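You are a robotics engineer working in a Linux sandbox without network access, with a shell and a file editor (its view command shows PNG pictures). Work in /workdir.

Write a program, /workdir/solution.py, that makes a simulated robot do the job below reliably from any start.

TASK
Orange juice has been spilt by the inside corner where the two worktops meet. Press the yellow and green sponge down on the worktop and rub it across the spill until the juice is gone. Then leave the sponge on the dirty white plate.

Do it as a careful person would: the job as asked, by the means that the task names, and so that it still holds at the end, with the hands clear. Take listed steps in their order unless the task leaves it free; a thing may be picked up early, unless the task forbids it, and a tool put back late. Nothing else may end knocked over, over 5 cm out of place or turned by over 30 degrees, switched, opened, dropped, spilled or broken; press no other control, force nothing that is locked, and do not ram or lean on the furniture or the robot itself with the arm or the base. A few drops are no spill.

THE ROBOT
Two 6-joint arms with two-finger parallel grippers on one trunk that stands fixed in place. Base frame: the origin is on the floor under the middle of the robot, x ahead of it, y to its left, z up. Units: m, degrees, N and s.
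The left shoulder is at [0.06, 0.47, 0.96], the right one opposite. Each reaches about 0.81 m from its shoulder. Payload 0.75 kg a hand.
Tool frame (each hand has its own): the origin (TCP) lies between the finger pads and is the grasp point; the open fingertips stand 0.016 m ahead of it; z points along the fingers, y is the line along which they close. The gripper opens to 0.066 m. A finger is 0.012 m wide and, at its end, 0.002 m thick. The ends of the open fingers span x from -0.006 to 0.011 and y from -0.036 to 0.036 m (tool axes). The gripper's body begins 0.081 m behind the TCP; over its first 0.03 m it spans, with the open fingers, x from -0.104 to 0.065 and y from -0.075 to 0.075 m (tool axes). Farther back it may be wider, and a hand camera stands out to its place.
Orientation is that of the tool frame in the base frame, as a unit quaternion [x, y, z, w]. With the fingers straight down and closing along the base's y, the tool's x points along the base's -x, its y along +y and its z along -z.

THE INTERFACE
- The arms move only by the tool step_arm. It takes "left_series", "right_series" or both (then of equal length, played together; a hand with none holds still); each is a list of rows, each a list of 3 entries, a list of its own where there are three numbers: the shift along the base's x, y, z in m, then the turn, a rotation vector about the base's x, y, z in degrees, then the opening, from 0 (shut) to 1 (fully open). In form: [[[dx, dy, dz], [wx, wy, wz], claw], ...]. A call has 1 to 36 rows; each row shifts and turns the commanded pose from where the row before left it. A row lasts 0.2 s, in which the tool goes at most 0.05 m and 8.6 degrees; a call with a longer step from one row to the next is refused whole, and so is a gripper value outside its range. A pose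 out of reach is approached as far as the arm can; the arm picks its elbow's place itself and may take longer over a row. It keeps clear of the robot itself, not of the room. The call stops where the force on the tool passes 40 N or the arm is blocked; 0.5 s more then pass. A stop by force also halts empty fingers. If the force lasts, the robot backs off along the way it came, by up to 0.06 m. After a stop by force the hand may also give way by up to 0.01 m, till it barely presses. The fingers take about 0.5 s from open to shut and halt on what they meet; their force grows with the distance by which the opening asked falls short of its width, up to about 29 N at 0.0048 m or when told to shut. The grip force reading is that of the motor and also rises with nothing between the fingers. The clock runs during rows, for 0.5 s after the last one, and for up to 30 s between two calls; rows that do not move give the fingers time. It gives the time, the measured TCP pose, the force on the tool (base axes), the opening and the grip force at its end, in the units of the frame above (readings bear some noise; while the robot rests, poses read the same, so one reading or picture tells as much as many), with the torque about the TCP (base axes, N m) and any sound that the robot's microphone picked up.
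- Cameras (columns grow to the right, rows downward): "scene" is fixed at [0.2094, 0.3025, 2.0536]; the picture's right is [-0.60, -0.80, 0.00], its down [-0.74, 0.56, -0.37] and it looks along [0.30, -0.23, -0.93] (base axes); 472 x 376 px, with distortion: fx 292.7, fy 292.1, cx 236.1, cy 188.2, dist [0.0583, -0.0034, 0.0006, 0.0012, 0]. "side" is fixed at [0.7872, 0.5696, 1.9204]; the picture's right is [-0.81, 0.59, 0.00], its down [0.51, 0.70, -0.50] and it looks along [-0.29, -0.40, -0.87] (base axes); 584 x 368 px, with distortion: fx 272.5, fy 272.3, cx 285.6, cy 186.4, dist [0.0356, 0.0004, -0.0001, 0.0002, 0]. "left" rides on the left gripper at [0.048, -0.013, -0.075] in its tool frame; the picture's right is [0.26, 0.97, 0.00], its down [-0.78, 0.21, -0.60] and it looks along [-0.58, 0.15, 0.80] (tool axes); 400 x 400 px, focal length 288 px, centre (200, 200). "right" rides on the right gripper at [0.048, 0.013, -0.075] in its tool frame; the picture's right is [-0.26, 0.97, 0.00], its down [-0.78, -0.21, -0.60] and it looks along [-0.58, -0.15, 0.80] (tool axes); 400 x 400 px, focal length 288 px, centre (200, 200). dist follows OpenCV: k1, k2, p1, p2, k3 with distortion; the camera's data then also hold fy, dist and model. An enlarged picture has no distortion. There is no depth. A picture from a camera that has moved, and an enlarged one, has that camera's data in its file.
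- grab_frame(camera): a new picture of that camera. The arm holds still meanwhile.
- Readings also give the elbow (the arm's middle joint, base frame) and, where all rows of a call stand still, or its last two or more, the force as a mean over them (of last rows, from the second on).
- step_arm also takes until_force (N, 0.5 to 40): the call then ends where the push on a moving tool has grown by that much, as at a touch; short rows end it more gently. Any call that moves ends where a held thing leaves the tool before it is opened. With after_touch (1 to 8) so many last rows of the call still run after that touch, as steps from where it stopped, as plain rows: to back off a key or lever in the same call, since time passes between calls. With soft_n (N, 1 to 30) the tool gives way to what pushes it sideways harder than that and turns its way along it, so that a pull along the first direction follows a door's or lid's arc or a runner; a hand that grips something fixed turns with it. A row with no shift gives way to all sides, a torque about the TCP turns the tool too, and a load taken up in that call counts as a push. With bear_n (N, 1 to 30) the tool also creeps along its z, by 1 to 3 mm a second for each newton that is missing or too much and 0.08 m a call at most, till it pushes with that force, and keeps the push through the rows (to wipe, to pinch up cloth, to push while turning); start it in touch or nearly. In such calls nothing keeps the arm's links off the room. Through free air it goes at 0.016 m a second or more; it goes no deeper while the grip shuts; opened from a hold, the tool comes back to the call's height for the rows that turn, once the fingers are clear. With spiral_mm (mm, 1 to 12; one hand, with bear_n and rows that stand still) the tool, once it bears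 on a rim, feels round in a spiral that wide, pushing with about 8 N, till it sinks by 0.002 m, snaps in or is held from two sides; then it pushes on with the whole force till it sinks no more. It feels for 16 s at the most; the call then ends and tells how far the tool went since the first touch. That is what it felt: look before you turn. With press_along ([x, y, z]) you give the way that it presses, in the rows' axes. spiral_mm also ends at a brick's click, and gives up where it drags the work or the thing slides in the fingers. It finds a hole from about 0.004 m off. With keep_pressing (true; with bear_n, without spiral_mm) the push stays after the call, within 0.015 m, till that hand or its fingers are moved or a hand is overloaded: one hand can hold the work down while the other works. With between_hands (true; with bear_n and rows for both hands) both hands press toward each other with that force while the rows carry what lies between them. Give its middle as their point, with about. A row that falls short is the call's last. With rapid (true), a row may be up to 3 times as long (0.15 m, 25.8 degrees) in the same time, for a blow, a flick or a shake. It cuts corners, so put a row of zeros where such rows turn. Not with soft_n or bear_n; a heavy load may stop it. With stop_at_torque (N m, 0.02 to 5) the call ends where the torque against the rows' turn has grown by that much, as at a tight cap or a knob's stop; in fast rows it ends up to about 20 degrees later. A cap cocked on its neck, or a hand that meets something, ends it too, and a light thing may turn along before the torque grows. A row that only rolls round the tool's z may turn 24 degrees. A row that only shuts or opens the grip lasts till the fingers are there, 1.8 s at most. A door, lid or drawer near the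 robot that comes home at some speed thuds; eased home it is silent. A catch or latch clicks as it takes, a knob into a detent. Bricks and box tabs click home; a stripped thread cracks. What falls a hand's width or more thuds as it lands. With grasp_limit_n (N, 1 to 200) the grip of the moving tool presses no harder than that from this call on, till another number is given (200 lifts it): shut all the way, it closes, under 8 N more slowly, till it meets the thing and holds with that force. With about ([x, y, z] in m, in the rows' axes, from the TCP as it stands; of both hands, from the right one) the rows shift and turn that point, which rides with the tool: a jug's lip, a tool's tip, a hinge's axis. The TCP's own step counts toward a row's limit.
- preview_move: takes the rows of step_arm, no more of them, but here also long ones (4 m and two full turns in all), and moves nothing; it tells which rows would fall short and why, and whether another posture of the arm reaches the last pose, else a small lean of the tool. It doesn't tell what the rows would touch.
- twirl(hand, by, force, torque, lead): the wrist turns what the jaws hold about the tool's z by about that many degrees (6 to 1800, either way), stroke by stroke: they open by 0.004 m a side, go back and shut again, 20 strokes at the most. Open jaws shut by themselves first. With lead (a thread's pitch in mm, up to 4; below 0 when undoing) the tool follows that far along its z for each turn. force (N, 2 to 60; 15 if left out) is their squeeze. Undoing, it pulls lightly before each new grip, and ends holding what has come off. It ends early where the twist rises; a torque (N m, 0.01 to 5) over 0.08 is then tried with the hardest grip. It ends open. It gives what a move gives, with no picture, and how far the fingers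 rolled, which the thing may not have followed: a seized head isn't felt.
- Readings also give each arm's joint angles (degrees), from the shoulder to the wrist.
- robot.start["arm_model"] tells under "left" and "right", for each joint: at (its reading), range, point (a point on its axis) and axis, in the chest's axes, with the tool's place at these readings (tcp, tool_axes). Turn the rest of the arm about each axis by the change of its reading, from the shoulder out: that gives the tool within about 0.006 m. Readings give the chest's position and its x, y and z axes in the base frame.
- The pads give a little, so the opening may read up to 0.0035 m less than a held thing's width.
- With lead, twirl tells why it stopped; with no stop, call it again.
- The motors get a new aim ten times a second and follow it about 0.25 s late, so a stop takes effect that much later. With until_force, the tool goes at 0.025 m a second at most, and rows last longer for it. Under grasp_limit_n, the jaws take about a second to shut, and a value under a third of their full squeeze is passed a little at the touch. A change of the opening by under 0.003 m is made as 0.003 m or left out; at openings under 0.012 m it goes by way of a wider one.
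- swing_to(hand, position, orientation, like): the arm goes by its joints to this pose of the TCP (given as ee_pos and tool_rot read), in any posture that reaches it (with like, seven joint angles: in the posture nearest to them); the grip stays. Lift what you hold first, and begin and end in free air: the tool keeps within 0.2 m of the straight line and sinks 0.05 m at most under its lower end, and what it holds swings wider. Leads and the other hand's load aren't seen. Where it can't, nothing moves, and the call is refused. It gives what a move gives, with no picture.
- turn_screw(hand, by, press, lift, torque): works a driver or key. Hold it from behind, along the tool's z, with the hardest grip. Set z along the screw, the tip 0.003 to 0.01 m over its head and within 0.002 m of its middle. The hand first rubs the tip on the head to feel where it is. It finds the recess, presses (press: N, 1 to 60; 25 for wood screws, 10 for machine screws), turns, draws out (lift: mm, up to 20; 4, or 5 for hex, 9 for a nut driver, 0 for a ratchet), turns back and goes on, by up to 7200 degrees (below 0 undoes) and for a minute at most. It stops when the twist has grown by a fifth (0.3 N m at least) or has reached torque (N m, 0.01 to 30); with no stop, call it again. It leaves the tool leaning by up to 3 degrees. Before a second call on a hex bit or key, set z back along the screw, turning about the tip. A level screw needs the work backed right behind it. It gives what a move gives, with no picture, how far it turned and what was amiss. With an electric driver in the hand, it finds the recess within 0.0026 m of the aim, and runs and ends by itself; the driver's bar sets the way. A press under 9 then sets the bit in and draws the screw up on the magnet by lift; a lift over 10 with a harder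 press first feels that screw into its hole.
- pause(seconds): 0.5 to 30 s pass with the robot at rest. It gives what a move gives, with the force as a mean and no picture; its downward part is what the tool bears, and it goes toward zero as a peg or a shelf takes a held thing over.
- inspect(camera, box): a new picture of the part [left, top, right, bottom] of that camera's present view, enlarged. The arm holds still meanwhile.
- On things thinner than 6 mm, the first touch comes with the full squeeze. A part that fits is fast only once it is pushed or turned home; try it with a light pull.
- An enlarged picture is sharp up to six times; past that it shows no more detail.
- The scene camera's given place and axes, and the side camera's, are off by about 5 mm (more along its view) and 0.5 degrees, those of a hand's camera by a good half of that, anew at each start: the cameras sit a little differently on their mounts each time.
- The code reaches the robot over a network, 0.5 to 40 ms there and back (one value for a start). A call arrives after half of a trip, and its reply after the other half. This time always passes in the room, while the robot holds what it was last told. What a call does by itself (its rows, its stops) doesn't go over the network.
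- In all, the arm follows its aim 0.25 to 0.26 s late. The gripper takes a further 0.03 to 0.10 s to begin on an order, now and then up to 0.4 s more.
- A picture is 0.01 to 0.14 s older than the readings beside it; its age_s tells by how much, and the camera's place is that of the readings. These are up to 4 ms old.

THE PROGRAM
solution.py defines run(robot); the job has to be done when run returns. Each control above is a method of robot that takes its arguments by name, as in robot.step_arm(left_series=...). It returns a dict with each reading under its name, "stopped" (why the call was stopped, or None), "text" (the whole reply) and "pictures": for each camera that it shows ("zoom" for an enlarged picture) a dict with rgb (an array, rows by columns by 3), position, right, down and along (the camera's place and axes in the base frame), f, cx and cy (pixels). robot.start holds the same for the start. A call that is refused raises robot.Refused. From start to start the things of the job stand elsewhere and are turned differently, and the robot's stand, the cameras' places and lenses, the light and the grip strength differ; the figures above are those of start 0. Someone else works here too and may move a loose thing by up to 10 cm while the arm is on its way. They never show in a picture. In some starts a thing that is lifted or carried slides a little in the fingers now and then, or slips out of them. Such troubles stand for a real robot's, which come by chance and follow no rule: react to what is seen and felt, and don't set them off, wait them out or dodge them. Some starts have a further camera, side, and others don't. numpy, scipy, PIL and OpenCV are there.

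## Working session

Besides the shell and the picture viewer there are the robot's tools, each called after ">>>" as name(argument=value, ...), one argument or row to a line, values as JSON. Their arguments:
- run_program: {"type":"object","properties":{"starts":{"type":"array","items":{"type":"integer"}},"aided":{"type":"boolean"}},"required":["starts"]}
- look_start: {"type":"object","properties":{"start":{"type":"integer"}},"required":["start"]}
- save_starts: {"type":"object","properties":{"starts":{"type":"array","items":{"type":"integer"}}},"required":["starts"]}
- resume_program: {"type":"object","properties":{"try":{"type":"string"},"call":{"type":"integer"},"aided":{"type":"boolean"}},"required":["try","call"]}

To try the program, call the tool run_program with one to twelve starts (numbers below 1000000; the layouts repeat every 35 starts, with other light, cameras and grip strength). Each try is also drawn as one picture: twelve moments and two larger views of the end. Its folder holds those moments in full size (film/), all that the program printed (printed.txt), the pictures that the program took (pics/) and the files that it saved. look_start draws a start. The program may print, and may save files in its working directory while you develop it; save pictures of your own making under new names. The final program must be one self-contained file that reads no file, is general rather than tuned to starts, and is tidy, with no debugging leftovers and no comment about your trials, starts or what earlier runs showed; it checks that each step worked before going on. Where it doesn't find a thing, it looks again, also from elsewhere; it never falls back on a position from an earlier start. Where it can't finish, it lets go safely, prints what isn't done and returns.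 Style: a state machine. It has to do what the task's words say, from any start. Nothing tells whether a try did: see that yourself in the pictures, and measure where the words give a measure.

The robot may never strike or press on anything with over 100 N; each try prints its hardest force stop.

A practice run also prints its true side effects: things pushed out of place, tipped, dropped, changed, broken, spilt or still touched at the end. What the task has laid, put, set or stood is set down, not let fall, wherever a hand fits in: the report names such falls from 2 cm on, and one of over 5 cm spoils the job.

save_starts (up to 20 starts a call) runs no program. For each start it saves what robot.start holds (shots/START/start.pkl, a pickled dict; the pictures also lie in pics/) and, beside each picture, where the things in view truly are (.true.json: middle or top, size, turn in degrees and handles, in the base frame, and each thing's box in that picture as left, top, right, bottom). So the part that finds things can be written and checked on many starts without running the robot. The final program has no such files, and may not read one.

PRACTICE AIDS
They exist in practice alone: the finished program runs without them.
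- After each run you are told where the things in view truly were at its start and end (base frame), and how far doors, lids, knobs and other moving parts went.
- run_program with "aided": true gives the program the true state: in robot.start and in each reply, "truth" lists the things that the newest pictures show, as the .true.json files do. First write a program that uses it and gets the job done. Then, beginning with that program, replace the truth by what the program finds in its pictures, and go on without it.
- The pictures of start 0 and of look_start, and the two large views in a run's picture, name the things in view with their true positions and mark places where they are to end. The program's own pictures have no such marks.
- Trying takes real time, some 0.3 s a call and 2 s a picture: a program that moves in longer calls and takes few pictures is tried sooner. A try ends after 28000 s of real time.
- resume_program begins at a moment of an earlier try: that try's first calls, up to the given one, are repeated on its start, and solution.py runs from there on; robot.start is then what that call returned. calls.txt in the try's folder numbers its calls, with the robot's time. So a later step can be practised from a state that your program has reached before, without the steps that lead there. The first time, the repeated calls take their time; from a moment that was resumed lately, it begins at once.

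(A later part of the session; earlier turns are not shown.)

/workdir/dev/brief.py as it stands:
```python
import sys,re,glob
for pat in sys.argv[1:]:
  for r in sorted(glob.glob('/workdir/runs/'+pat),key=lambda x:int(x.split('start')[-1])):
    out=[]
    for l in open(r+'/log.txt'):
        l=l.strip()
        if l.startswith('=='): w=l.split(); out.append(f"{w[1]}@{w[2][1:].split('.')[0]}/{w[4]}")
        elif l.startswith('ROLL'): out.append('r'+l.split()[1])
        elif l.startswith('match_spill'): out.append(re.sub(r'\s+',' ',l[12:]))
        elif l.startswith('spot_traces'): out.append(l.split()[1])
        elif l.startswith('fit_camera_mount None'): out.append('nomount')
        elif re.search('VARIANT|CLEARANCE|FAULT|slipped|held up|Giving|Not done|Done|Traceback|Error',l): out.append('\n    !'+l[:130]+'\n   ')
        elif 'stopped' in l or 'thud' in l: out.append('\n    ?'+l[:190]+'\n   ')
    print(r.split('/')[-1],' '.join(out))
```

>>> run_program(
  starts=[3,8,12,19,22,27,30,33,5,16],
  aided=true,
)

```text
start 3: the program ran to its end; ended at 142 s after 77 calls; force stops 0; side effects: none; picture: runs/022_start3/film.png
truly, at the start (base frame, m): scouring sponge middle [0.42, -0.46, 0.916]; side plate middle [0.393, -0.22, 0.91], turned 102.0 degrees; toaster middle [0.632, -0.445, 0.993], turned -90.0 degrees; toaster lever middle [0.632, -0.497, 1.011], slid to -0.0 (shut 0.0, open 0.056); dish rack middle [0.604, 0.081, 0.943], turned -90.0 degrees; waste knob middle [0.399, 0.401, 0.91], turned to 70.0 degrees (shut 0.0, open 70.0)
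truly, at the end (base frame, m): scouring sponge middle [0.382, -0.215, 0.922]; side plate middle [0.393, -0.22, 0.91], turned 102.0 degrees; waste knob middle [0.399, 0.401, 0.91], turned to 70.0 degrees (shut 0.0, open 70.0); tea towel middle [-0.03, -0.958, 0.902], its own corners [[-0.197, -0.844, 0.901], [-0.195, -0.849, 0.902], [-0.189, -0.848, 0.904], [-0.184, -0.848, 0.906]], 26% lying open
truly, parts that move: toaster lever slides from 0 (shut) to 56 (open) mm: -0 at the start, -0 to -0 on the way, -0 at the end; waste knob turns from 0 (shut) to 70 (open) degrees: 70 at the start, 70 to 70 on the way, 70 at the end; browning dial turns from 0 (shut) to 240 (open) degrees: 60 at the start, 60 to 60 on the way, 60 at the end; right pan cupboard door turns from 0 (shut) to 88 (open) degrees: 0 at the start, 0 to 0 on the way, 0 at the end

start 8: the program ran to its end; ended at 150 s after 87 calls; force stops 0; side effects: sponge is still touched; picture: runs/022_start8/film.png
truly, at the start (base frame, m): scouring sponge middle [0.42, -0.46, 0.916]; side plate middle [0.418, -0.269, 0.91], turned -10.0 degrees; dish rack middle [0.604, 0.082, 0.943], turned -90.0 degrees; toaster middle [0.632, -0.445, 0.993], turned -90.0 degrees; toaster lever middle [0.632, -0.496, 1.011], slid to -0.0 (shut 0.0, open 0.056); waste knob middle [0.399, 0.401, 0.91], turned to 70.0 degrees (shut 0.0, open 70.0)
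truly, at the end (base frame, m): scouring sponge middle [0.241, -0.197, 1.137]; side plate middle [0.439, -0.207, 0.91], turned -10.0 degrees; waste knob middle [0.399, 0.401, 0.91], turned to 70.0 degrees (shut 0.0, open 70.0)
truly, parts that move: toaster lever slides from 0 (shut) to 56 (open) mm: -0 at the start, -0 to -0 on the way, -0 at the end; waste knob turns from 0 (shut) to 70 (open) degrees: 70 at the start, 70 to 70 on the way, 70 at the end; browning dial turns from 0 (shut) to 240 (open) degrees: 60 at the start, 60 to 60 on the way, 60 at the end; right pan cupboard door turns from 0 (shut) to 88 (open) degrees: 0 at the start, 0 to 0 on the way, 0 at the end

start 12: the program ran to its end; ended at 171 s after 110 calls; force stops 0; side effects: none; picture: runs/022_start12/film.png
truly, at the start (base frame, m): scouring sponge middle [0.47, -0.41, 0.916]; side plate middle [0.461, -0.225, 0.91], turned -108.0 degrees; dish rack middle [0.654, 0.131, 0.943], turned -90.0 degrees
truly, at the end (base frame, m): scouring sponge middle [0.499, -0.175, 0.922]; side plate middle [0.495, -0.174, 0.91], turned -107.0 degrees; tea towel middle [0.02, -0.908, 0.902], its own corners [[-0.147, -0.794, 0.901], [-0.145, -0.799, 0.902], [-0.139, -0.798, 0.904], [-0.134, -0.798, 0.906]], 26% lying open; waste knob middle [0.449, 0.451, 0.91], turned to 70.0 degrees (shut 0.0, open 70.0)
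truly, parts that move: waste knob turns from 0 (shut) to 70 (open) degrees: 70 at the start, 70 to 70 on the way, 70 at the end; toaster lever slides from 0 (shut) to 56 (open) mm: -0 at the start, -0 to -0 on the way, -0 at the end; browning dial turns from 0 (shut) to 240 (open) degrees: 60 at the start, 60 to 60 on the way, 60 at the end; right pan cupboard door turns from 0 (shut) to 88 (open) degrees: 0 at the start, 0 to 0 on the way, 0 at the end

start 19: the program ran to its end; ended at 212 s after 131 calls; force stops 0; side effects: none; picture: runs/022_start19/film.png
truly, at the start (base frame, m): scouring sponge middle [0.42, -0.41, 0.916]; side plate middle [0.43, -0.224, 0.91], turned -177.0 degrees; dish rack middle [0.604, 0.132, 0.943], turned -90.0 degrees; toaster middle [0.632, -0.395, 0.993], turned -90.0 degrees; waste knob middle [0.399, 0.451, 0.91], turned to 70.0 degrees (shut 0.0, open 70.0); toaster lever middle [0.632, -0.446, 1.011], slid to -0.0 (shut 0.0, open 0.056)
truly, at the end (base frame, m): scouring sponge middle [0.424, -0.206, 0.922]; side plate middle [0.43, -0.224, 0.91], turned -177.0 degrees; waste knob middle [0.399, 0.451, 0.91], turned to 70.0 degrees (shut 0.0, open 70.0); tea towel middle [-0.03, -0.908, 0.902], its own corners [[-0.197, -0.794, 0.901], [-0.195, -0.799, 0.902], [-0.188, -0.798, 0.904], [-0.184, -0.798, 0.906]], 26% lying open
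truly, parts that move: waste knob turns from 0 (shut) to 70 (open) degrees: 70 at the start, 70 to 70 on the way, 70 at the end; toaster lever slides from 0 (shut) to 56 (open) mm: -0 at the start, -0 to -0 on the way, -0 at the end; browning dial turns from 0 (shut) to 240 (open) degrees: 60 at the start, 60 to 60 on the way, 60 at the end; right pan cupboard door turns from 0 (shut) to 88 (open) degrees: 0 at the start, 0 to 0 on the way, 0 at the end

start 22: the program ran to its end; ended at 180 s after 129 calls; force stops 0; side effects: none; picture: runs/022_start22/film.png
truly, at the start (base frame, m): scouring sponge middle [0.42, -0.46, 0.916]; side plate middle [0.397, -0.281, 0.91], turned -177.0 degrees; toaster middle [0.632, -0.445, 0.993], turned -90.0 degrees; toaster lever middle [0.632, -0.497, 1.011], slid to -0.0 (shut 0.0, open 0.056); dish rack middle [0.604, 0.081, 0.943], turned -90.0 degrees; browning dial middle [0.632, -0.589, 0.945], turned to 60.0 degrees (shut 0.0, open 240.0); waste knob middle [0.399, 0.401, 0.91], turned to 70.0 degrees (shut 0.0, open 70.0)
truly, at the end (base frame, m): scouring sponge middle [0.402, -0.285, 0.922]; side plate middle [0.397, -0.281, 0.91], turned -177.0 degrees; waste knob middle [0.399, 0.401, 0.91], turned to 70.0 degrees (shut 0.0, open 70.0); tea towel middle [-0.03, -0.958, 0.902], its own corners [[-0.197, -0.844, 0.901], [-0.195, -0.849, 0.902], [-0.189, -0.848, 0.904], [-0.184, -0.848, 0.906]], 26% lying open
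truly, parts that move: toaster lever slides from 0 (shut) to 56 (open) mm: -0 at the start, -0 to -0 on the way, -0 at the end; browning dial turns from 0 (shut) to 240 (open) degrees: 60 at the start, 60 to 60 on the way, 60 at the end; waste knob turns from 0 (shut) to 70 (open) degrees: 70 at the start, 70 to 70 on the way, 70 at the end; right pan cupboard door turns from 0 (shut) to 88 (open) degrees: 0 at the start, 0 to 0 on the way, 0 at the end

start 27: the program ran to its end; ended at 191 s after 139 calls; force stops 0; side effects: none; picture: runs/022_start27/film.png
truly, at the start (base frame, m): scouring sponge middle [0.42, -0.46, 0.916]; side plate middle [0.438, -0.317, 0.91], turned -180.0 degrees; dish rack middle [0.604, 0.081, 0.943], turned -90.0 degrees; waste knob middle [0.399, 0.401, 0.91], turned to 70.0 degrees (shut 0.0, open 70.0)
truly, at the end (base frame, m): scouring sponge middle [0.436, -0.322, 0.922]; side plate middle [0.438, -0.317, 0.91], turned -180.0 degrees; waste knob middle [0.399, 0.401, 0.91], turned to 70.0 degrees (shut 0.0, open 70.0); tea towel middle [-0.03, -0.958, 0.902], its own corners [[-0.197, -0.844, 0.901], [-0.195, -0.849, 0.902], [-0.189, -0.848, 0.904], [-0.184, -0.848, 0.906]], 26% lying open
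truly, parts that move: waste knob turns from 0 (shut) to 70 (open) degrees: 70 at the start, 70 to 70 on the way, 70 at the end; toaster lever slides from 0 (shut) to 56 (open) mm: -0 at the start, -0 to -0 on the way, -0 at the end; browning dial turns from 0 (shut) to 240 (open) degrees: 60 at the start, 60 to 60 on the way, 60 at the end; right pan cupboard door turns from 0 (shut) to 88 (open) degrees: 0 at the start, 0 to 0 on the way, 0 at the end

start 30: the program ran to its end; ended at 227 s after 167 calls; force stops 0; side effects: none; picture: runs/022_start30/film.png
truly, at the start (base frame, m): scouring sponge middle [0.42, -0.41, 0.916]; side plate middle [0.392, -0.148, 0.91], turned 83.0 degrees; dish rack middle [0.604, 0.131, 0.943], turned -90.0 degrees; waste knob middle [0.399, 0.451, 0.91], turned to 70.0 degrees (shut 0.0, open 70.0)
truly, at the end (base frame, m): scouring sponge middle [0.414, -0.223, 0.922]; side plate middle [0.403, -0.22, 0.91], turned 87.0 degrees; waste knob middle [0.399, 0.451, 0.91], turned to 70.0 degrees (shut 0.0, open 70.0); tea towel middle [-0.03, -0.908, 0.902], its own corners [[-0.197, -0.794, 0.901], [-0.195, -0.799, 0.902], [-0.189, -0.798, 0.904], [-0.184, -0.798, 0.906]], 26% lying open; dish rack middle [0.604, 0.131, 0.943], turned -90.0 degrees
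truly, parts that move: waste knob turns from 0 (shut) to 70 (open) degrees: 70 at the start, 70 to 70 on the way, 70 at the end; browning dial turns from 0 (shut) to 240 (open) degrees: 60 at the start, 60 to 60 on the way, 60 at the end; toaster lever slides from 0 (shut) to 56 (open) mm: -0 at the start, -0 to -0 on the way, -0 at the end

start 33: the program ran to its end; ended at 313 s after 192 calls; force stops 0; side effects: none; picture: runs/022_start33/film.png
truly, at the start (base frame, m): scouring sponge middle [0.47, -0.41, 0.916]; side plate middle [0.46, -0.23, 0.91], turned 165.0 degrees; dish rack middle [0.654, 0.132, 0.943], turned -90.0 degrees; toaster middle [0.682, -0.395, 0.993], turned -90.0 degrees
truly, at the end (base frame, m): scouring sponge middle [0.449, -0.343, 0.93]; side plate middle [0.46, -0.23, 0.91], turned 165.0 degrees; toaster middle [0.682, -0.395, 0.993], turned -90.0 degrees; toaster lever middle [0.682, -0.446, 1.011], slid to -0.0 (shut 0.0, open 0.056); waste knob middle [0.449, 0.451, 0.91], turned to 70.0 degrees (shut 0.0, open 70.0); browning dial middle [0.682, -0.539, 0.945], turned to 60.0 degrees (shut 0.0, open 240.0)
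truly, parts that move: waste knob turns from 0 (shut) to 70 (open) degrees: 70 at the start, 70 to 70 on the way, 70 at the end; toaster lever slides from 0 (shut) to 56 (open) mm: -0 at the start, -0 to -0 on the way, -0 at the end; browning dial turns from 0 (shut) to 240 (open) degrees: 60 at the start, 60 to 60 on the way, 60 at the end; right pan cupboard door turns from 0 (shut) to 88 (open) degrees: 0 at the start, 0 to 0 on the way, 0 at the end

start 5: the program ran to its end; ended at 149 s after 104 calls; force stops 0; side effects: none; picture: runs/022_start5/film.png
truly, at the start (base frame, m): scouring sponge middle [0.42, -0.41, 0.916]; side plate middle [0.394, -0.257, 0.91], turned -168.0 degrees; toaster middle [0.632, -0.395, 0.993], turned -90.0 degrees; dish rack middle [0.604, 0.132, 0.943], turned -90.0 degrees; toaster lever middle [0.632, -0.446, 1.011], slid to -0.0 (shut 0.0, open 0.056); browning dial middle [0.632, -0.539, 0.945], turned to 60.0 degrees (shut 0.0, open 240.0)
truly, at the end (base frame, m): scouring sponge middle [0.384, -0.264, 0.922]; side plate middle [0.394, -0.257, 0.91], turned -168.0 degrees; waste knob middle [0.399, 0.451, 0.91], turned to 70.0 degrees (shut 0.0, open 70.0); tea towel middle [-0.03, -0.908, 0.902], its own corners [[-0.197, -0.794, 0.901], [-0.195, -0.799, 0.902], [-0.188, -0.798, 0.904], [-0.184, -0.798, 0.906]], 26% lying open
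truly, parts that move: toaster lever slides from 0 (shut) to 56 (open) mm: -0 at the start, -0 to -0 on the way, -0 at the end; browning dial turns from 0 (shut) to 240 (open) degrees: 60 at the start, 60 to 60 on the way, 60 at the end; waste knob turns from 0 (shut) to 70 (open) degrees: 70 at the start, 70 to 70 on the way, 70 at the end; right pan cupboard door turns from 0 (shut) to 88 (open) degrees: 0 at the start, 0 to 0 on the way, 0 at the end

start 16: the program ran to its end; ended at 163 s after 99 calls; force stops 0; side effects: none; picture: runs/022_start16/film.png
truly, at the start (base frame, m): scouring sponge middle [0.47, -0.41, 0.916]; side plate middle [0.453, -0.231, 0.91], turned -146.0 degrees; dish rack middle [0.654, 0.131, 0.943], turned -90.0 degrees
truly, at the end (base frame, m): scouring sponge middle [0.445, -0.225, 0.922]; side plate middle [0.453, -0.231, 0.91], turned -146.0 degrees; tea towel middle [0.02, -0.908, 0.902], its own corners [[-0.147, -0.794, 0.901], [-0.145, -0.799, 0.902], [-0.139, -0.798, 0.904], [-0.134, -0.798, 0.906]], 26% lying open; waste knob middle [0.449, 0.451, 0.91], turned to 70.0 degrees (shut 0.0, open 70.0)
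truly, parts that move: waste knob turns from 0 (shut) to 70 (open) degrees: 70 at the start, 70 to 70 on the way, 70 at the end; toaster lever slides from 0 (shut) to 56 (open) mm: -0 at the start, -0 to -0 on the way, -0 at the end; browning dial turns from 0 (shut) to 240 (open) degrees: 60 at the start, 60 to 60 on the way, 60 at the end; right pan cupboard door turns from 0 (shut) to 88 (open) degrees: 0 at the start, 0 to 0 on the way, 0 at the end
```

```bash
cd /workdir; python3 dev/brief.py '022_start*' | cut -c1-400; grep -n "== place" runs/022_start8/log.txt; awk '/== place/{f=1} f' runs/022_start8/log.txt | cut -c1-220
```

```text
022_start3 survey@0/0 calibrate@10/3 map_spill@13/4 [-0.004 0.006] align@22/6 straddle@31/10 r0.5 grasp@33/11 
    ?. t36.2 n3 d[0. 0. 0.] c0.30 p[0.4242, -0.4625, 0.9306] F[3.4, 0.1, 3.0] gap 0.0239 gf 12.0  stopped in row 2 (right hand): the held thing left the tool; the commanded pose is now the
    
    ?. t37.2 n2 d[0. 0. 0.] c0.30 p[0.4243, -0.4625, 0.9308] F[3.9, 0.4, 3.6] gap 0.0194 gf 18.1  stopped in row 2 (right hand): the held thing left the tool; the commanded pose is now the
    wipe@38/11 check@71/11 wipe@76/11 check@109/11 place@114/11 r1.3 verify@130/12 n0 finish@138/14 
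    !Done: the juice is gone and the sponge lies on the plate.
   
022_start5 survey@0/0 calibrate@6/4 map_spill@10/5 [ 0.006 -0.006] align@18/7 straddle@28/12 r0.3 grasp@30/13 wipe@34/13 check@68/15 n257 None wipe@72/17 check@83/19 n0 None wipe@87/21 check@120/23 n0 None place@124/25 r0.5 verify@139/30 n0 finish@145/34 
    !Done: the juice is gone and the sponge lies on the plate.
   
022_start8 survey@0/0 calibrate@11/3 map_spill@13/4 [0. 0.004] align@22/6 straddle@33/11 r0.2 grasp@35/12 wipe@40/12 check@72/12 wipe@77/12 check@110/12 place@115/12 rNone verify@133/13 None survey@140/15 
    !Giving up: not found: sponge.
    
    !Not done: the sponge is not known to lie on the plate.
   
022_start12 survey@0/0 calibrate@6/4 nomount map_spill@12/6 [-0.008 0. ] align@22/8 straddle@31/12 r0.7 grasp@32/13 
    !FAULT dropped
    wipe@44/13 check@77/15 n332 n0 wipe@82/17 check@100/19 n0 n0 wipe@105/21 check@137/23 n0 n0 place@142/25 r0.0 verify@159/30 n0 finish@166/34 
    !Done: the juice is gone and the sponge lies on the plate.
   
022_start16 survey@0/0 calibrate@6/2 map_spill@10/3 [-0.002 -0.006] align@19/5 straddle@28/9 r0.6 grasp@30/10 
    ?. t33.9 n3 d[0. 0. 0.] c0.30 p[0.4757, -0.4133, 0.9265] F[-3.7, -1.0, -0.6] gap 0.022 gf 15.8  stopped in row 3 (right hand): the held thing left the tool; the commanded pose is now the
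    wipe@36/10 check@68/11 n308 wipe@73/12 check@84/13 n0 wipe@89/14 check@120/15 n0 place@125/16 r-14.1 r1.5 verify@151/20 n0 finish@158/23 
    !Done: the juice is gone and the sponge lies on the plate.
   
022_start19 survey@0/0 calibrate@6/4 map_spill@10/5 [-0.006 -0.01 ] align@19/7 straddle@28/11 r0.2 grasp@30/12 wipe@35/12 check@68/14 n251 None wipe@73/16 check@93/18 n0 None wipe@98/20 check@130/22 n35 None wipe@135/24 check@144/26 n0 None wipe@148/28 check@181/30 n0 None place@186/32 r2.5 verify@201/37 n0 finish@208/41 
    !Done: the juice is gone and the sponge lies on the plate.
   
022_start22 survey@0/0 calibrate@5/4 map_spill@9/5 [0.004 0. ] align@18/7 straddle@27/11 r0.2 grasp@29/12 wipe@34/12 
    !FAULT dropped
    
    !The sponge slipped out of the fingers.
    recover@41/14 survey@45/14 align@48/16 straddle@56/20 r0.5 grasp@57/21 wipe@62/21 check@94/23 n154 None wipe@99/25 check@109/27 n0 None wipe@114/29 check@147/31 n0 None place@152/33 r0.1 verify@169/38 n0 finish@176/42 
    !Done: the juice is gone and the sponge lies on the plate.
   
022_start27 survey@0/0 calibrate@6/4 map_spill@9/5 [ 0.008 -0.004] align@18/7 straddle@27/11 r0.4 grasp@29/12 
    ?. t33.0 n3 d[0. 0. 0.] c0.30 p[0.4221, -0.4612, 0.9274] F[0.3, -1.2, 2.5] gap 0.0177 gf 23.7  stopped in row 2 (right hand): the held thing left the tool; the commanded pose is now the
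    wipe@35/12 
    !FAULT dropped
    
    !The sponge slipped out of the fingers.
    recover@52/14 survey@56/14 align@59/16 straddle@68/21 r-0.5 grasp@70/22 wipe@76/22 check@106/24 n489 wipe@112/25 check@123/27 n0 wipe@128/28 check@160/30 n0 place@166/31 r0.7 verify@181/36 n0 finish@187/40 
    !Done: the juice is gone and the sponge lies on the plate.
   
022_start30 survey@0/0 calibrate@6/4 map_spill@10/5 [-0.004 0. ] align@20/7 straddle@29/11 r0.4 grasp@31/12 wipe@35/12 check@67/14 n572 n961 wipe@72/16 check@99/18 n0 n40 wipe@104/20 check@114/22 n0 n0 wipe@118/24 check@150/26 n0 n63 place@155/28 
    !FAULT dropped
    
    !The sponge slipped out of the fingers.
    recover@164/30 survey@166/30 align@170/32 straddle@176/36 r17.4 r-16.9 r0.5 align@189/39 straddle@196/43 r-0.2 grasp@198/44 place@202/44 r0.5 verify@216/49 n0 finish@223/53 
    !Done: the juice is gone and the sponge lies on the plate.
   
022_start33 survey@0/0 calibrate@6/4 map_spill@10/5 [-0.002 0. ] align@19/7 straddle@29/11 r0.4 grasp@31/12 wipe@37/12 check@70/14 n603 None wipe@76/16 check@94/18 n0 None wipe@99/20 check@132/22 n0 None place@137/24 
    !FAULT dropped
    
    !The sponge slipped out of the fingers.
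    recover@149/26 survey@151/26 align@155/28 survey@160/29 align@164/31 survey@168/32 align@172/34 survey@176/35 align@180/37 survey@185/38 align@188/40 survey@193/41 align@196/43 survey@201/44 align@204/46 survey@209/47 align@212/49 survey@217/50 align@221/52 survey@226/53 align@229/55 survey@234/56 align@238/58 survey@243/59 align@246/61 survey@252/62 align@255/64 survey@260/65 align@264/67 sur
    !Giving up: too many tries at the step 'survey'.
    
    !Not done: the sponge is not known to lie on the plate.
   
101:== place t115.5 pic 12
== place t115.5 pic 12
  . t116.3 n1 d[0.     0.     0.0178] c0.30 p[0.4083, -0.7753, 0.9565] F[-7.1, 3.8, -6.7] gap 0.0221 gf 13.1   
  . t117.0 n1 d[ 0.0015 -0.0004  0.0099] c0.30 p[0.4108, -0.776, 0.9621] F[-0.5, 0.9, -7.7] gap 0.0221 gf 13.7   
  . t121.5 n20 d[0.0217 0.496  0.0043] c0.30 p[0.4324, -0.2873, 0.981] F[-11.4, -7.0, -5.0] gap 0.0221 gf 13.4   
  . t122.3 n1 d[ 0.0001  0.0073 -0.0146] c0.30 p[0.4307, -0.2796, 0.9665] F[-11.1, -7.4, -1.0] gap 0.0221 gf 13.4   
  . t123.6 n4 d[ 0.      0.     -0.0311] c0.30 p[0.4355, -0.2746, 0.9435] F[1.8, 1.0, 10.1] gap 0.0221 gf 14.1   
  . t124.5 n2 d[-0.0048 -0.005  -0.0081] c0.30 p[0.4329, -0.2775, 0.9367] F[2.3, 0.8, 8.4] gap 0.0223 gf 14.2   
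  . t125.3 n1 d[-0.0022 -0.0021 -0.0013] c0.30 p[0.4306, -0.2793, 0.9337] F[6.7, 5.1, 9.2] gap 0.0223 gf 14.6   
  . t129.2 n7 d[0. 0. 0.] c1.00 p[0.4307, -0.2788, 0.934] F[-1.0, 0.6, -0.6] gap 0.066 gf 0.0   
  . t130.6 n4 d[0.     0.     0.0315] c1.00 p[0.4253, -0.2825, 0.9429] F[-0.4, 0.8, -9.1] gap 0.066 gf 0.1   
  . t131.7 n3 d[0.0054 0.0037 0.0226] c1.00 p[0.4318, -0.279, 0.9651] F[0.8, -0.2, -9.2] gap 0.066 gf 0.1   
  . pic 12 true sponge [0.434, -0.278, 0.961] 0.987 rel [-0.001  0.001  0.005] [[0.439, -0.207, 0.91]]
  fit_sponge misfit 5.96 at [ 0.441  -0.2779  0.9468] h 4.9 z0.0315 tilt [14.6  9.3]
  ROLL None
  . t133.1 n4 d[0.     0.     0.0349] c1.00 p[0.4335, -0.2788, 1.0013] F[0.9, 1.3, -9.1] gap 0.066 gf 0.0   
== verify t133.1 pic 13
  . t136.2 n13 d[-0.074  -0.3493  0.0487] c1.00 p[0.3585, -0.6245, 1.0623] F[-10.4, 6.1, -8.9] gap 0.066 gf 0.0   
  . t137.0 n1 d[ 0.001  -0.0036 -0.0123] c1.00 p[0.3586, -0.6305, 1.0547] F[1.2, -1.4, 6.1] gap 0.066 gf 0.0   
  . pic 13 true sponge [0.36, -0.629, 1.051] 1.084 rel [-0.001  0.001  0.004] [[0.439, -0.207, 0.91]]
  spot_traces None
  . t140.0 n12 d[ 0.0239  0.3505 -0.0047] c1.00 p[0.3827, -0.2848, 1.0461] F[-11.3, -6.9, -7.5] gap 0.066 gf 0.1   
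  . pic 14 true sponge [0.383, -0.283, 1.043] 1.078 rel [-0.     0.002  0.003] [[0.439, -0.207, 0.91]]
  spot_plate None
  spot_sponge None
== survey t140.0 pic 15
  . t143.6 n15 d[-0.1827 -0.3952  0.0739] c1.00 p[0.2024, -0.6706, 1.1205] F[-4.6, 7.1, -10.2] gap 0.066 gf 0.0   
  . t145.1 n5 d[0.0376 0.0506 0.0195] c1.00 p[0.2406, -0.6272, 1.1358] F[-0.2, -0.9, -8.6] gap 0.066 gf 0.1   
  . pic 15 true sponge [0.243, -0.624, 1.133] 1.167 rel [-0.002  0.003  0.003] [[0.439, -0.207, 0.91]]
  spot_sponge None
  spot_plate None
  . t146.7 n5 d[-0.0006  0.1472  0.0042] c1.00 p[0.2419, -0.4781, 1.1445] F[9.2, -0.3, 7.2] gap 0.066 gf 0.1   
  . pic 16 true sponge [0.242, -0.475, 1.142] 1.176 rel [-0.     0.003  0.002] [[0.439, -0.207, 0.91]]
  spot_sponge None
  spot_sponge None
  spot_plate None
  spot_plate None
  . t148.4 n5 d[-0.0019  0.1381 -0.0045] c1.00 p[0.2361, -0.3433, 1.14] F[-5.6, -5.6, -8.2] gap 0.066 gf 0.0   
  . pic 17 true sponge [0.235, -0.342, 1.137] 1.172 rel [0.001 0.001 0.003] [[0.439, -0.207, 0.91]]
  spot_sponge None
  spot_sponge None
  spot_sponge None
  spot_plate None
  spot_plate None
  spot_plate 0.35 [ 0.7475 -0.41  ]
  . t150.2 n5 d[0.0039 0.1433 0.    ] c1.00 p[0.2408, -0.1974, 1.1392] F[-6.7, -10.4, -7.7] gap 0.066 gf 0.1   
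  . pic 18 true sponge [0.241, -0.197, 1.137] 1.172 rel [-0.     0.     0.002] [[0.439, -0.207, 0.91]]
  spot_sponge None
  spot_sponge None
  spot_sponge None
  spot_sponge None
  spot_plate None
  spot_plate None
  spot_plate 0.35 [ 0.7475 -0.41  ]
  spot_plate None
Giving up: not found: sponge.
Not done: the sponge is not known to lie on the plate.
```

View /workdir/runs/022_start8/film.png

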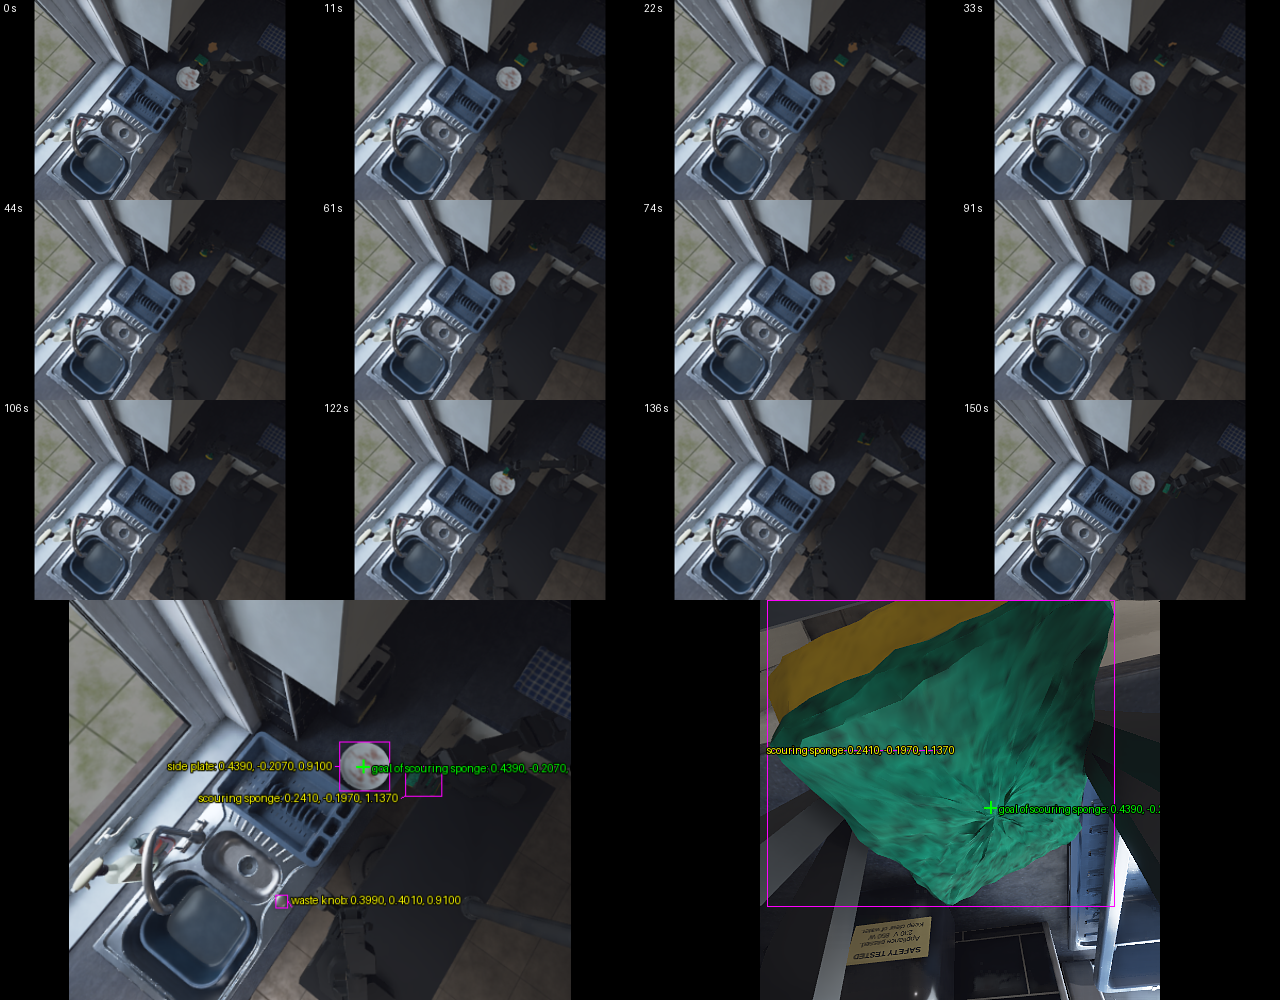

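```bash
cd /workdir; for r in 014 015 016 017 018 019 020 021 022; do echo $r $(grep -l "left the tool" runs/${r}_start*/log.txt | wc -l) of $(ls -d runs/${r}_start* | wc -l); done; for s in 3 16 27 5; do echo; echo start $s; awk '/== grasp/{f=1} /== check/{if(f)exit} f' runs/022_start$s/log.txt | cut -c1-200; done
```

```text
014 1 of 8
015 0 of 12
016 0 of 12
017 2 of 8
018 1 of 8
019 0 of 1
020 0 of 1
021 0 of 8
022 3 of 10

start 3
== grasp t33.2 pic 11
  . t34.2 n2 d[ 0.      0.     -0.0089] c1.00 p[0.4236, -0.4627, 0.9308] F[1.6, -0.2, 7.9] gap 0.066 gf 0.0   
  . t36.2 n3 d[0. 0. 0.] c0.30 p[0.4242, -0.4625, 0.9306] F[3.4, 0.1, 3.0] gap 0.0239 gf 12.0  stopped in row 2 (right hand): the held thing left the tool; the commanded pose is now the 
  . t37.2 n2 d[0. 0. 0.] c0.30 p[0.4243, -0.4625, 0.9308] F[3.9, 0.4, 3.6] gap 0.0194 gf 18.1  stopped in row 2 (right hand): the held thing left the tool; the commanded pose is now the 
  . t37.9 n1 d[0.    0.    0.018] c0.30 p[0.4226, -0.4622, 0.9376] F[0.9, -0.5, -9.9] gap 0.019 gf 16.9   
  . t38.6 n1 d[ 0.0017 -0.0003  0.0112] c0.30 p[0.4229, -0.4619, 0.9488] F[1.0, -1.2, -10.1] gap 0.0189 gf 16.2   
== wipe t38.6 pic 11
  . t41.6 n12 d[ 0.0159 -0.0646 -0.0004] c0.30 p[0.4403, -0.5244, 0.9618] F[-15.3, 0.2, -4.4] gap 0.0187 gf 15.9   
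  . t42.3 n1 d[-0.0015 -0.0021 -0.0134] c0.30 p[0.4426, -0.5279, 0.9533] F[2.7, 0.9, 6.9] gap 0.0187 gf 15.7   
  . t43.0 n1 d[-0.0038  0.0014 -0.0049] c0.30 p[0.4382, -0.5279, 0.947] F[4.6, 0.5, 6.3] gap 0.0187 gf 15.4   
  . t43.9 n2 d[ 0.0006  0.0014 -0.0146] c0.30 p[0.4381, -0.5274, 0.9345] F[3.0, -0.5, 8.8] gap 0.0189 gf 16.5   
  . t51.6 n36 d[ 0.    -0.112  0.   ] c0.30 p[0.4383, -0.6513, 0.9225] F[13.2, -12.5, 12.2] gap 0.0173 gf 24.4 BEAR  
  . t59.4 n36 d[-0.0265  0.      0.    ] c0.30 p[0.4122, -0.6316, 0.9243] F[-9.6, 9.9, 8.3] gap 0.017 gf 23.0 BEAR  
  . t67.1 n36 d[-0.0265  0.096   0.    ] c0.30 p[0.3876, -0.5454, 0.923] F[10.3, -1.0, 9.1] gap 0.0173 gf 23.7 BEAR  
  . t71.4 n19 d[0.    0.016 0.   ] c0.30 p[0.3884, -0.5367, 0.9225] F[12.4, -7.6, 9.7] gap 0.0173 gf 24.2 BEAR  

start 16
== grasp t30.7 pic 10
  . t31.6 n2 d[ 0.      0.     -0.0091] c1.00 p[0.4751, -0.413, 0.9274] F[2.3, 0.7, 6.8] gap 0.0659 gf 0.0   
  . t33.9 n3 d[0. 0. 0.] c0.30 p[0.4757, -0.4133, 0.9265] F[-3.7, -1.0, -0.6] gap 0.022 gf 15.8  stopped in row 3 (right hand): the held thing left the tool; the commanded pose is now the 
  . t34.8 n2 d[0. 0. 0.] c0.30 p[0.4759, -0.4132, 0.9267] F[-3.1, -1.3, 0.0] gap 0.022 gf 14.8   
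  . t35.5 n1 d[0.    0.    0.018] c0.30 p[0.4738, -0.4138, 0.9324] F[0.8, 0.3, -9.5] gap 0.0219 gf 14.7   
  . t36.2 n1 d[0.0021 0.0006 0.0123] c0.30 p[0.476, -0.4133, 0.9442] F[2.4, 1.0, -8.0] gap 0.0217 gf 14.3   
== wipe t36.2 pic 10
  . pic 10 true sponge [0.471, -0.411, 0.93] 0.948 rel [0.008 0.002 0.013] [[0.453, -0.231, 0.91]]
  spot_plate 0.94 [ 0.4475 -0.2275]
  . t39.3 n13 d[ 0.0027 -0.0769  0.0035] c0.30 p[0.4808, -0.487, 0.964] F[-16.7, -1.4, -3.1] gap 0.0217 gf 13.7   
  . t40.0 n1 d[-0.0021 -0.0032 -0.0163] c0.30 p[0.4803, -0.4908, 0.9513] F[2.4, 0.4, 5.6] gap 0.0217 gf 14.5   
  . t41.2 n3 d[-0.0016  0.0006 -0.0196] c0.30 p[0.4782, -0.4906, 0.934] F[2.0, 0.5, 7.9] gap 0.0217 gf 13.4   
  . t48.9 n36 d[ 0.    -0.112  0.   ] c0.30 p[0.479, -0.6179, 0.9207] F[12.2, -10.7, 10.2] gap 0.0224 gf 16.1 BEAR  
  . t56.6 n36 d[-0.0255  0.      0.    ] c0.30 p[0.4518, -0.5958, 0.9226] F[-11.4, 7.5, 6.4] gap 0.0222 gf 16.0 BEAR  
  . t64.3 n36 d[-0.0255  0.096   0.    ] c0.30 p[0.4296, -0.5098, 0.9208] F[11.2, 0.2, 10.7] gap 0.0224 gf 16.4 BEAR  
  . t68.6 n19 d[0.    0.016 0.   ] c0.30 p[0.4297, -0.5034, 0.9207] F[9.6, -6.5, 8.0] gap 0.0224 gf 16.8 BEAR  

start 27
== grasp t29.9 pic 12
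  . t30.8 n2 d[ 0.      0.     -0.0089] c1.00 p[0.4216, -0.461, 0.9289] F[1.3, -0.9, 6.5] gap 0.066 gf 0.1   
  . t33.0 n3 d[0. 0. 0.] c0.30 p[0.4221, -0.4612, 0.9274] F[0.3, -1.2, 2.5] gap 0.0177 gf 23.7  stopped in row 2 (right hand): the held thing left the tool; the commanded pose is now the 
  . t33.9 n2 d[0. 0. 0.] c0.30 p[0.4223, -0.4612, 0.9276] F[1.2, 0.2, 3.8] gap 0.0177 gf 24.4   
  . t34.6 n1 d[0.    0.    0.018] c0.30 p[0.4201, -0.4617, 0.9347] F[1.8, 0.0, -8.9] gap 0.017 gf 22.5   
  . t35.4 n1 d[0.0022 0.0005 0.0109] c0.30 p[0.4225, -0.4602, 0.9465] F[3.3, -0.5, -9.6] gap 0.017 gf 22.6   
== wipe t35.4 pic 12
  . pic 12 true sponge [0.421, -0.459, 0.93] 0.949 rel [0.005 0.002 0.016] [[0.438, -0.317, 0.91]]
  . pic 13 true sponge [0.421, -0.459, 0.93] 0.949 rel [0.005 0.002 0.016] [[0.438, -0.317, 0.91]]
  spot_plate 0.96 [ 0.4375 -0.325 ]
  spot_plate 0.40 [ 0.4425 -0.3125]
  . t36.1 n1 d[0.    0.    0.019] c0.30 p[0.423, -0.4599, 0.9651] F[1.4, 1.2, -9.8] gap 0.017 gf 22.3   
  . t39.3 n13 d[ 0.0099 -0.0913  0.0004] c0.30 p[0.4339, -0.5499, 0.9762] F[-13.4, 1.2, -3.9] gap 0.017 gf 22.7   
  . t40.0 n1 d[-0.001  -0.0013 -0.0107] c0.30 p[0.4353, -0.5523, 0.9711] F[0.7, 0.5, 5.3] gap 0.017 gf 22.5   
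  . t40.7 n1 d[-0.0024  0.0011 -0.0056] c0.30 p[0.4324, -0.5514, 0.9639] F[2.8, 0.0, 5.3] gap 0.017 gf 22.3   
  . t42.2 n5 d[ 0.0005  0.0002 -0.0334] c0.30 p[0.4341, -0.5514, 0.9353] F[2.1, -0.2, 10.6] gap 0.0174 gf 23.2   
  FAULT dropped
  . t52.6 n1 d[0 0 0] c0.30 p[0.4314, -0.6315, 0.9615] F[2.0, 0.1, -9.4] gap 0.0201 gf 0.0   
The sponge slipped out of the fingers.
== recover t52.6 pic 14
  . t54.7 n7 d[0. 0. 0.] c1.00 p[0.4312, -0.6318, 0.9626] F[4.3, -1.1, -5.6] gap 0.066 gf 0.0   
  . t56.0 n4 d[0.     0.     0.0374] c1.00 p[0.4333, -0.6321, 0.998] F[2.0, -0.6, -7.9] gap 0.066 gf 0.0   
== survey t56.0 pic 14
  . t58.3 n9 d[-0.2333 -0.0479  0.122 ] c1.00 p[0.2039, -0.6817, 1.129] F[1.2, -2.6, -6.6] gap 0.066 gf 0.1   
  . t59.0 n1 d[-0.0039  0.0017 -0.009 ] c1.00 p[0.1991, -0.6812, 1.1253] F[5.2, -10.0, 9.0] gap 0.066 gf 0.0   
  . pic 14 true sponge [0.429, -0.633, 0.916] 0.932 rel [-0.172  0.168  0.203] [[0.438, -0.317, 0.91]]
  . pic 15 true sponge [0.429, -0.633, 0.916] 0.932 rel [-0.172  0.168  0.203] [[0.438, -0.317, 0.91]]
  spot_sponge 1.84 [ 0.427  -0.6444  0.9158] -92
  spot_sponge None
  spot_plate 0.96 [ 0.4375 -0.325 ]
  spot_plate 0.81 [ 0.445  -0.3125]
== align t59.0 pic 16
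  . t62.6 n14 d[ 0.2308  0.1218 -0.0888] c1.00 p[0.4244, -0.5557, 1.0391] F[-13.8, 0.2, -6.2] gap 0.066 gf 0.0   
  . t63.3 n1 d[ 0.0055 -0.0037 -0.0026] c1.00 p[0.4299, -0.5579, 1.0371] F[-14.0, 1.7, -4.5] gap 0.066 gf 0.1   
  . pic 16 true sponge [0.429, -0.633, 0.916] 0.932 rel [-0.033  0.006  0.139] [[0.438, -0.317, 0.91]]
  spot_sponge 1.75 [ 0.43   -0.6414  0.9158] -90
  fit_sponge misfit 0.57 at [ 0.4336 -0.6365  0.9192] h -90.7 z0.0315 tilt [ 2.9 -2.1]
  fit_sponge misfit 4.21 at [ 0.406  -0.588   0.9416] h -85.5 z0.062 tilt [21.  18.7]
  . t64.8 n4 d[ 0.0034 -0.0386 -0.0472] c1.00 p[0.4364, -0.5964, 0.9941] F[0.2, -0.2, 5.6] gap 0.066 gf 0.1   
  . pic 17 true sponge [0.429, -0.633, 0.916] 0.932 rel [-0.011 -0.005  0.086] [[0.438, -0.317, 0.91]]
  fit_sponge misfit 0.48 at [ 0.4324 -0.6358  0.9174] h -90.2 z0.0315 tilt [ 3.1 -2.6]
  . t65.7 n2 d[-0.0047 -0.0234 -0.0249] c1.00 p[0.4315, -0.6188, 0.9684] F[2.2, 1.0, 5.3] gap 0.066 gf 0.1   
  . pic 18 true sponge [0.429, -0.633, 0.916] 0.932 rel [0.002 0.    0.054] [[0.438, -0.317, 0.91]]
  fit_sponge misfit 0.49 at [ 0.4314 -0.6344  0.917 ] h -90.0 z0.0315 tilt [ 3.4 -2.9]
  . t66.5 n1 d[-0.0009 -0.0116 -0.0077] c1.00 p[0.4311, -0.6303, 0.9594] F[1.6, 0.8, 6.1] gap 0.066 gf 0.1   
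  . t67.2 n1 d[-0.0005 -0.0001  0.0013] c1.00 p[0.4284, -0.6315, 0.9571] F[-13.2, 4.0, -2.8] gap 0.066 gf 0.1   
  . pic 19 true sponge [0.429, -0.633, 0.916] 0.932 rel [0.011 0.003 0.039] [[0.438, -0.317, 0.91]]
  fit_sponge misfit 0.45 at [ 0.431  -0.6336  0.9173] h -89.9 z0.0315 tilt [ 3.7 -3.2]
  . t68.0 n1 d[0.0018 0.0019 0.004 ] c1.00 p[0.4291, -0.6306, 0.9594] F[-13.3, 2.0, -2.7] gap 0.066 gf 0.0   
  . t68.7 n1 d[0.0011 0.001  0.0017] c1.00 p[0.4305, -0.6295, 0.9604] F[-11.4, 0.7, -2.9] gap 0.066 gf 0.0   
  . pic 20 true sponge [0.429, -0.633, 0.916] 0.932 rel [0.011 0.001 0.043] [[0.438, -0.317, 0.91]]
  fit_sponge misfit 0.43 at [ 0.4314 -0.6338  0.9176] h -90.0 z0.0315 tilt [ 3.6 -3.5]
== straddle t68.7 pic 21
  . t69.8 n3 d[ 0.      0.     -0.0196] c1.00 p[0.4329, -0.6303, 0.9481] F[0.9, 0.0, 6.1] gap 0.066 gf 0.1   
  . t70.8 n2 d[ 0.      0.     -0.0073] c1.00 p[0.4322, -0.6303, 0.9404] F[1.1, -1.1, 5.5] gap 0.066 gf 0.0   
  . pic 21 true sponge [0.429, -0.633, 0.916] 0.932 rel [ 0.006 -0.002  0.024] [[0.438, -0.317, 0.91]]
  fit_sponge misfit 0.38 at [ 0.4312 -0.6342  0.9169] h -89.6 z0.0315 tilt [ 3.6 -2.9]
  ROLL -0.5
== grasp t70.8 pic 22
  . t71.7 n2 d[ 0.      0.     -0.0086] c1.00 p[0.4324, -0.6302, 0.9319] F[1.5, -0.8, 6.6] gap 0.066 gf 0.1   
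  . t73.8 n3 d[0. 0. 0.] c0.30 p[0.4328, -0.6309, 0.9316] F[-1.5, 0.3, 7.8] gap 0.0223 gf 15.4   
  . t74.6 n1 d[0.    0.    0.018] c0.30 p[0.43, -0.6302, 0.9374] F[-5.6, 0.7, -5.7] gap 0.0217 gf 14.6   
  . t75.3 n1 d[ 0.0028 -0.0007  0.0122] c0.30 p[0.4335, -0.6302, 0.9424] F[3.3, -0.2, -9.2] gap 0.0217 gf 14.2   
  . t76.0 n1 d[-0.0007 -0.0007  0.0072] c0.30 p[0.4337, -0.6317, 0.9513] F[8.0, -2.5, -5.9] gap 0.0217 gf 13.7   
== wipe t76.0 pic 22
  . pic 22 true sponge [0.432, -0.634, 0.931] 0.95 rel [ 0.005 -0.001  0.02 ] [[0.438, -0.317, 0.91]]
  . pic 23 true sponge [0.432, -0.635, 0.931] 0.95 rel [ 0.004 -0.001  0.02 ] [[0.438, -0.317, 0.91]]
  spot_plate 0.96 [ 0.4375 -0.325 ]
  spot_plate 0.61 [ 0.445  -0.3125]
  . t77.4 n4 d[-0.0008  0.0805 -0.0035] c0.30 p[0.4351, -0.5541, 0.9523] F[17.0, -0.9, -2.3] gap 0.0217 gf 13.8   
  . t78.5 n3 d[-0.0022  0.0029 -0.0205] c0.30 p[0.4312, -0.5497, 0.9392] F[8.1, -1.3, 2.2] gap 0.0217 gf 14.1   
  . t79.2 n1 d[ 0.0017 -0.0015 -0.0074] c0.30 p[0.433, -0.5506, 0.9381] F[-0.6, -1.2, 7.2] gap 0.0217 gf 14.1   
  . t87.0 n36 d[ 0.    -0.112  0.   ] c0.30 p[0.4348, -0.6736, 0.9267] F[11.8, -11.5, 10.0] gap 0.022 gf 17.0 BEAR  
  . t94.7 n36 d[-0.0255  0.      0.    ] c0.30 p[0.4086, -0.6556, 0.9272] F[-10.1, 9.6, 7.6] gap 0.022 gf 16.8 BEAR  
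  . t102.4 n36 d[-0.0255  0.096   0.    ] c0.30 p[0.3849, -0.5669, 0.926] F[5.9, -0.1, 9.8] gap 0.022 gf 17.2 BEAR  
  . t106.7 n19 d[0.    0.016 0.   ] c0.30 p[0.3854, -0.5591, 0.9263] F[11.5, -8.7, 9.9] gap 0.022 gf 17.2 BEAR  

start 5
== grasp t30.1 pic 13
  . t31.0 n2 d[ 0.      0.     -0.0092] c1.00 p[0.4217, -0.4119, 0.9282] F[0.5, 0.6, 7.2] gap 0.0661 gf 0.1   
  . t33.0 n3 d[0. 0. 0.] c0.30 p[0.4224, -0.4122, 0.9278] F[-3.8, -0.4, 4.8] gap 0.0226 gf 14.4   
  . t33.8 n1 d[0.    0.    0.018] c0.30 p[0.4192, -0.413, 0.9321] F[0.9, 1.2, -8.1] gap 0.0223 gf 14.5   
  . t34.5 n1 d[0.0032 0.0008 0.0137] c0.30 p[0.4218, -0.4127, 0.9433] F[0.7, 0.5, -9.4] gap 0.0223 gf 13.5   
== wipe t34.5 pic 13
  . pic 13 true sponge [0.42, -0.411, 0.927] 0.945 rel [0.006 0.003 0.015] [[0.394, -0.257, 0.91]]
  . pic 14 true sponge [0.42, -0.411, 0.927] 0.945 rel [0.006 0.003 0.015] [[0.394, -0.257, 0.91]]
  spot_plate 0.93 [ 0.3925 -0.265 ]
  spot_plate 0.91 [ 0.3925 -0.2675]
  . t35.4 n2 d[0.     0.     0.0226] c0.30 p[0.4226, -0.4127, 0.9654] F[1.1, 0.7, -9.8] gap 0.0223 gf 14.3   
  . t38.7 n14 d[ 0.0091 -0.0911  0.0005] c0.30 p[0.432, -0.5022, 0.9792] F[-12.9, -1.0, -2.7] gap 0.0223 gf 13.5   
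  . t39.4 n1 d[-0.0003 -0.0016 -0.0133] c0.30 p[0.4344, -0.5037, 0.9702] F[1.0, 0.5, 6.3] gap 0.0223 gf 12.9   
  . t40.9 n5 d[-0.0027 -0.0001 -0.0393] c0.30 p[0.4333, -0.5041, 0.9336] F[1.4, 1.5, 12.5] gap 0.0226 gf 14.7   
  . t48.6 n36 d[ 0.     -0.1106  0.    ] c0.30 p[0.4336, -0.6266, 0.927] F[10.6, -9.7, 9.7] gap 0.0229 gf 15.6 BEAR  
  . t56.3 n36 d[-0.0255  0.      0.    ] c0.30 p[0.4055, -0.6087, 0.9275] F[-10.8, 7.6, 7.3] gap 0.0229 gf 15.8 BEAR  
  . t64.0 n36 d[-0.0255  0.0948  0.    ] c0.30 p[0.3841, -0.5224, 0.9256] F[10.3, -0.4, 12.1] gap 0.0232 gf 16.4 BEAR  
  . t68.3 n19 d[0.     0.0158 0.    ] c0.30 p[0.3842, -0.5155, 0.9259] F[4.2, -8.8, 8.5] gap 0.0232 gf 16.1 BEAR  grep: runs/019_start*/log.txt: No such file or directory
grep: runs/020_start*/log.txt: No such file or directory
```

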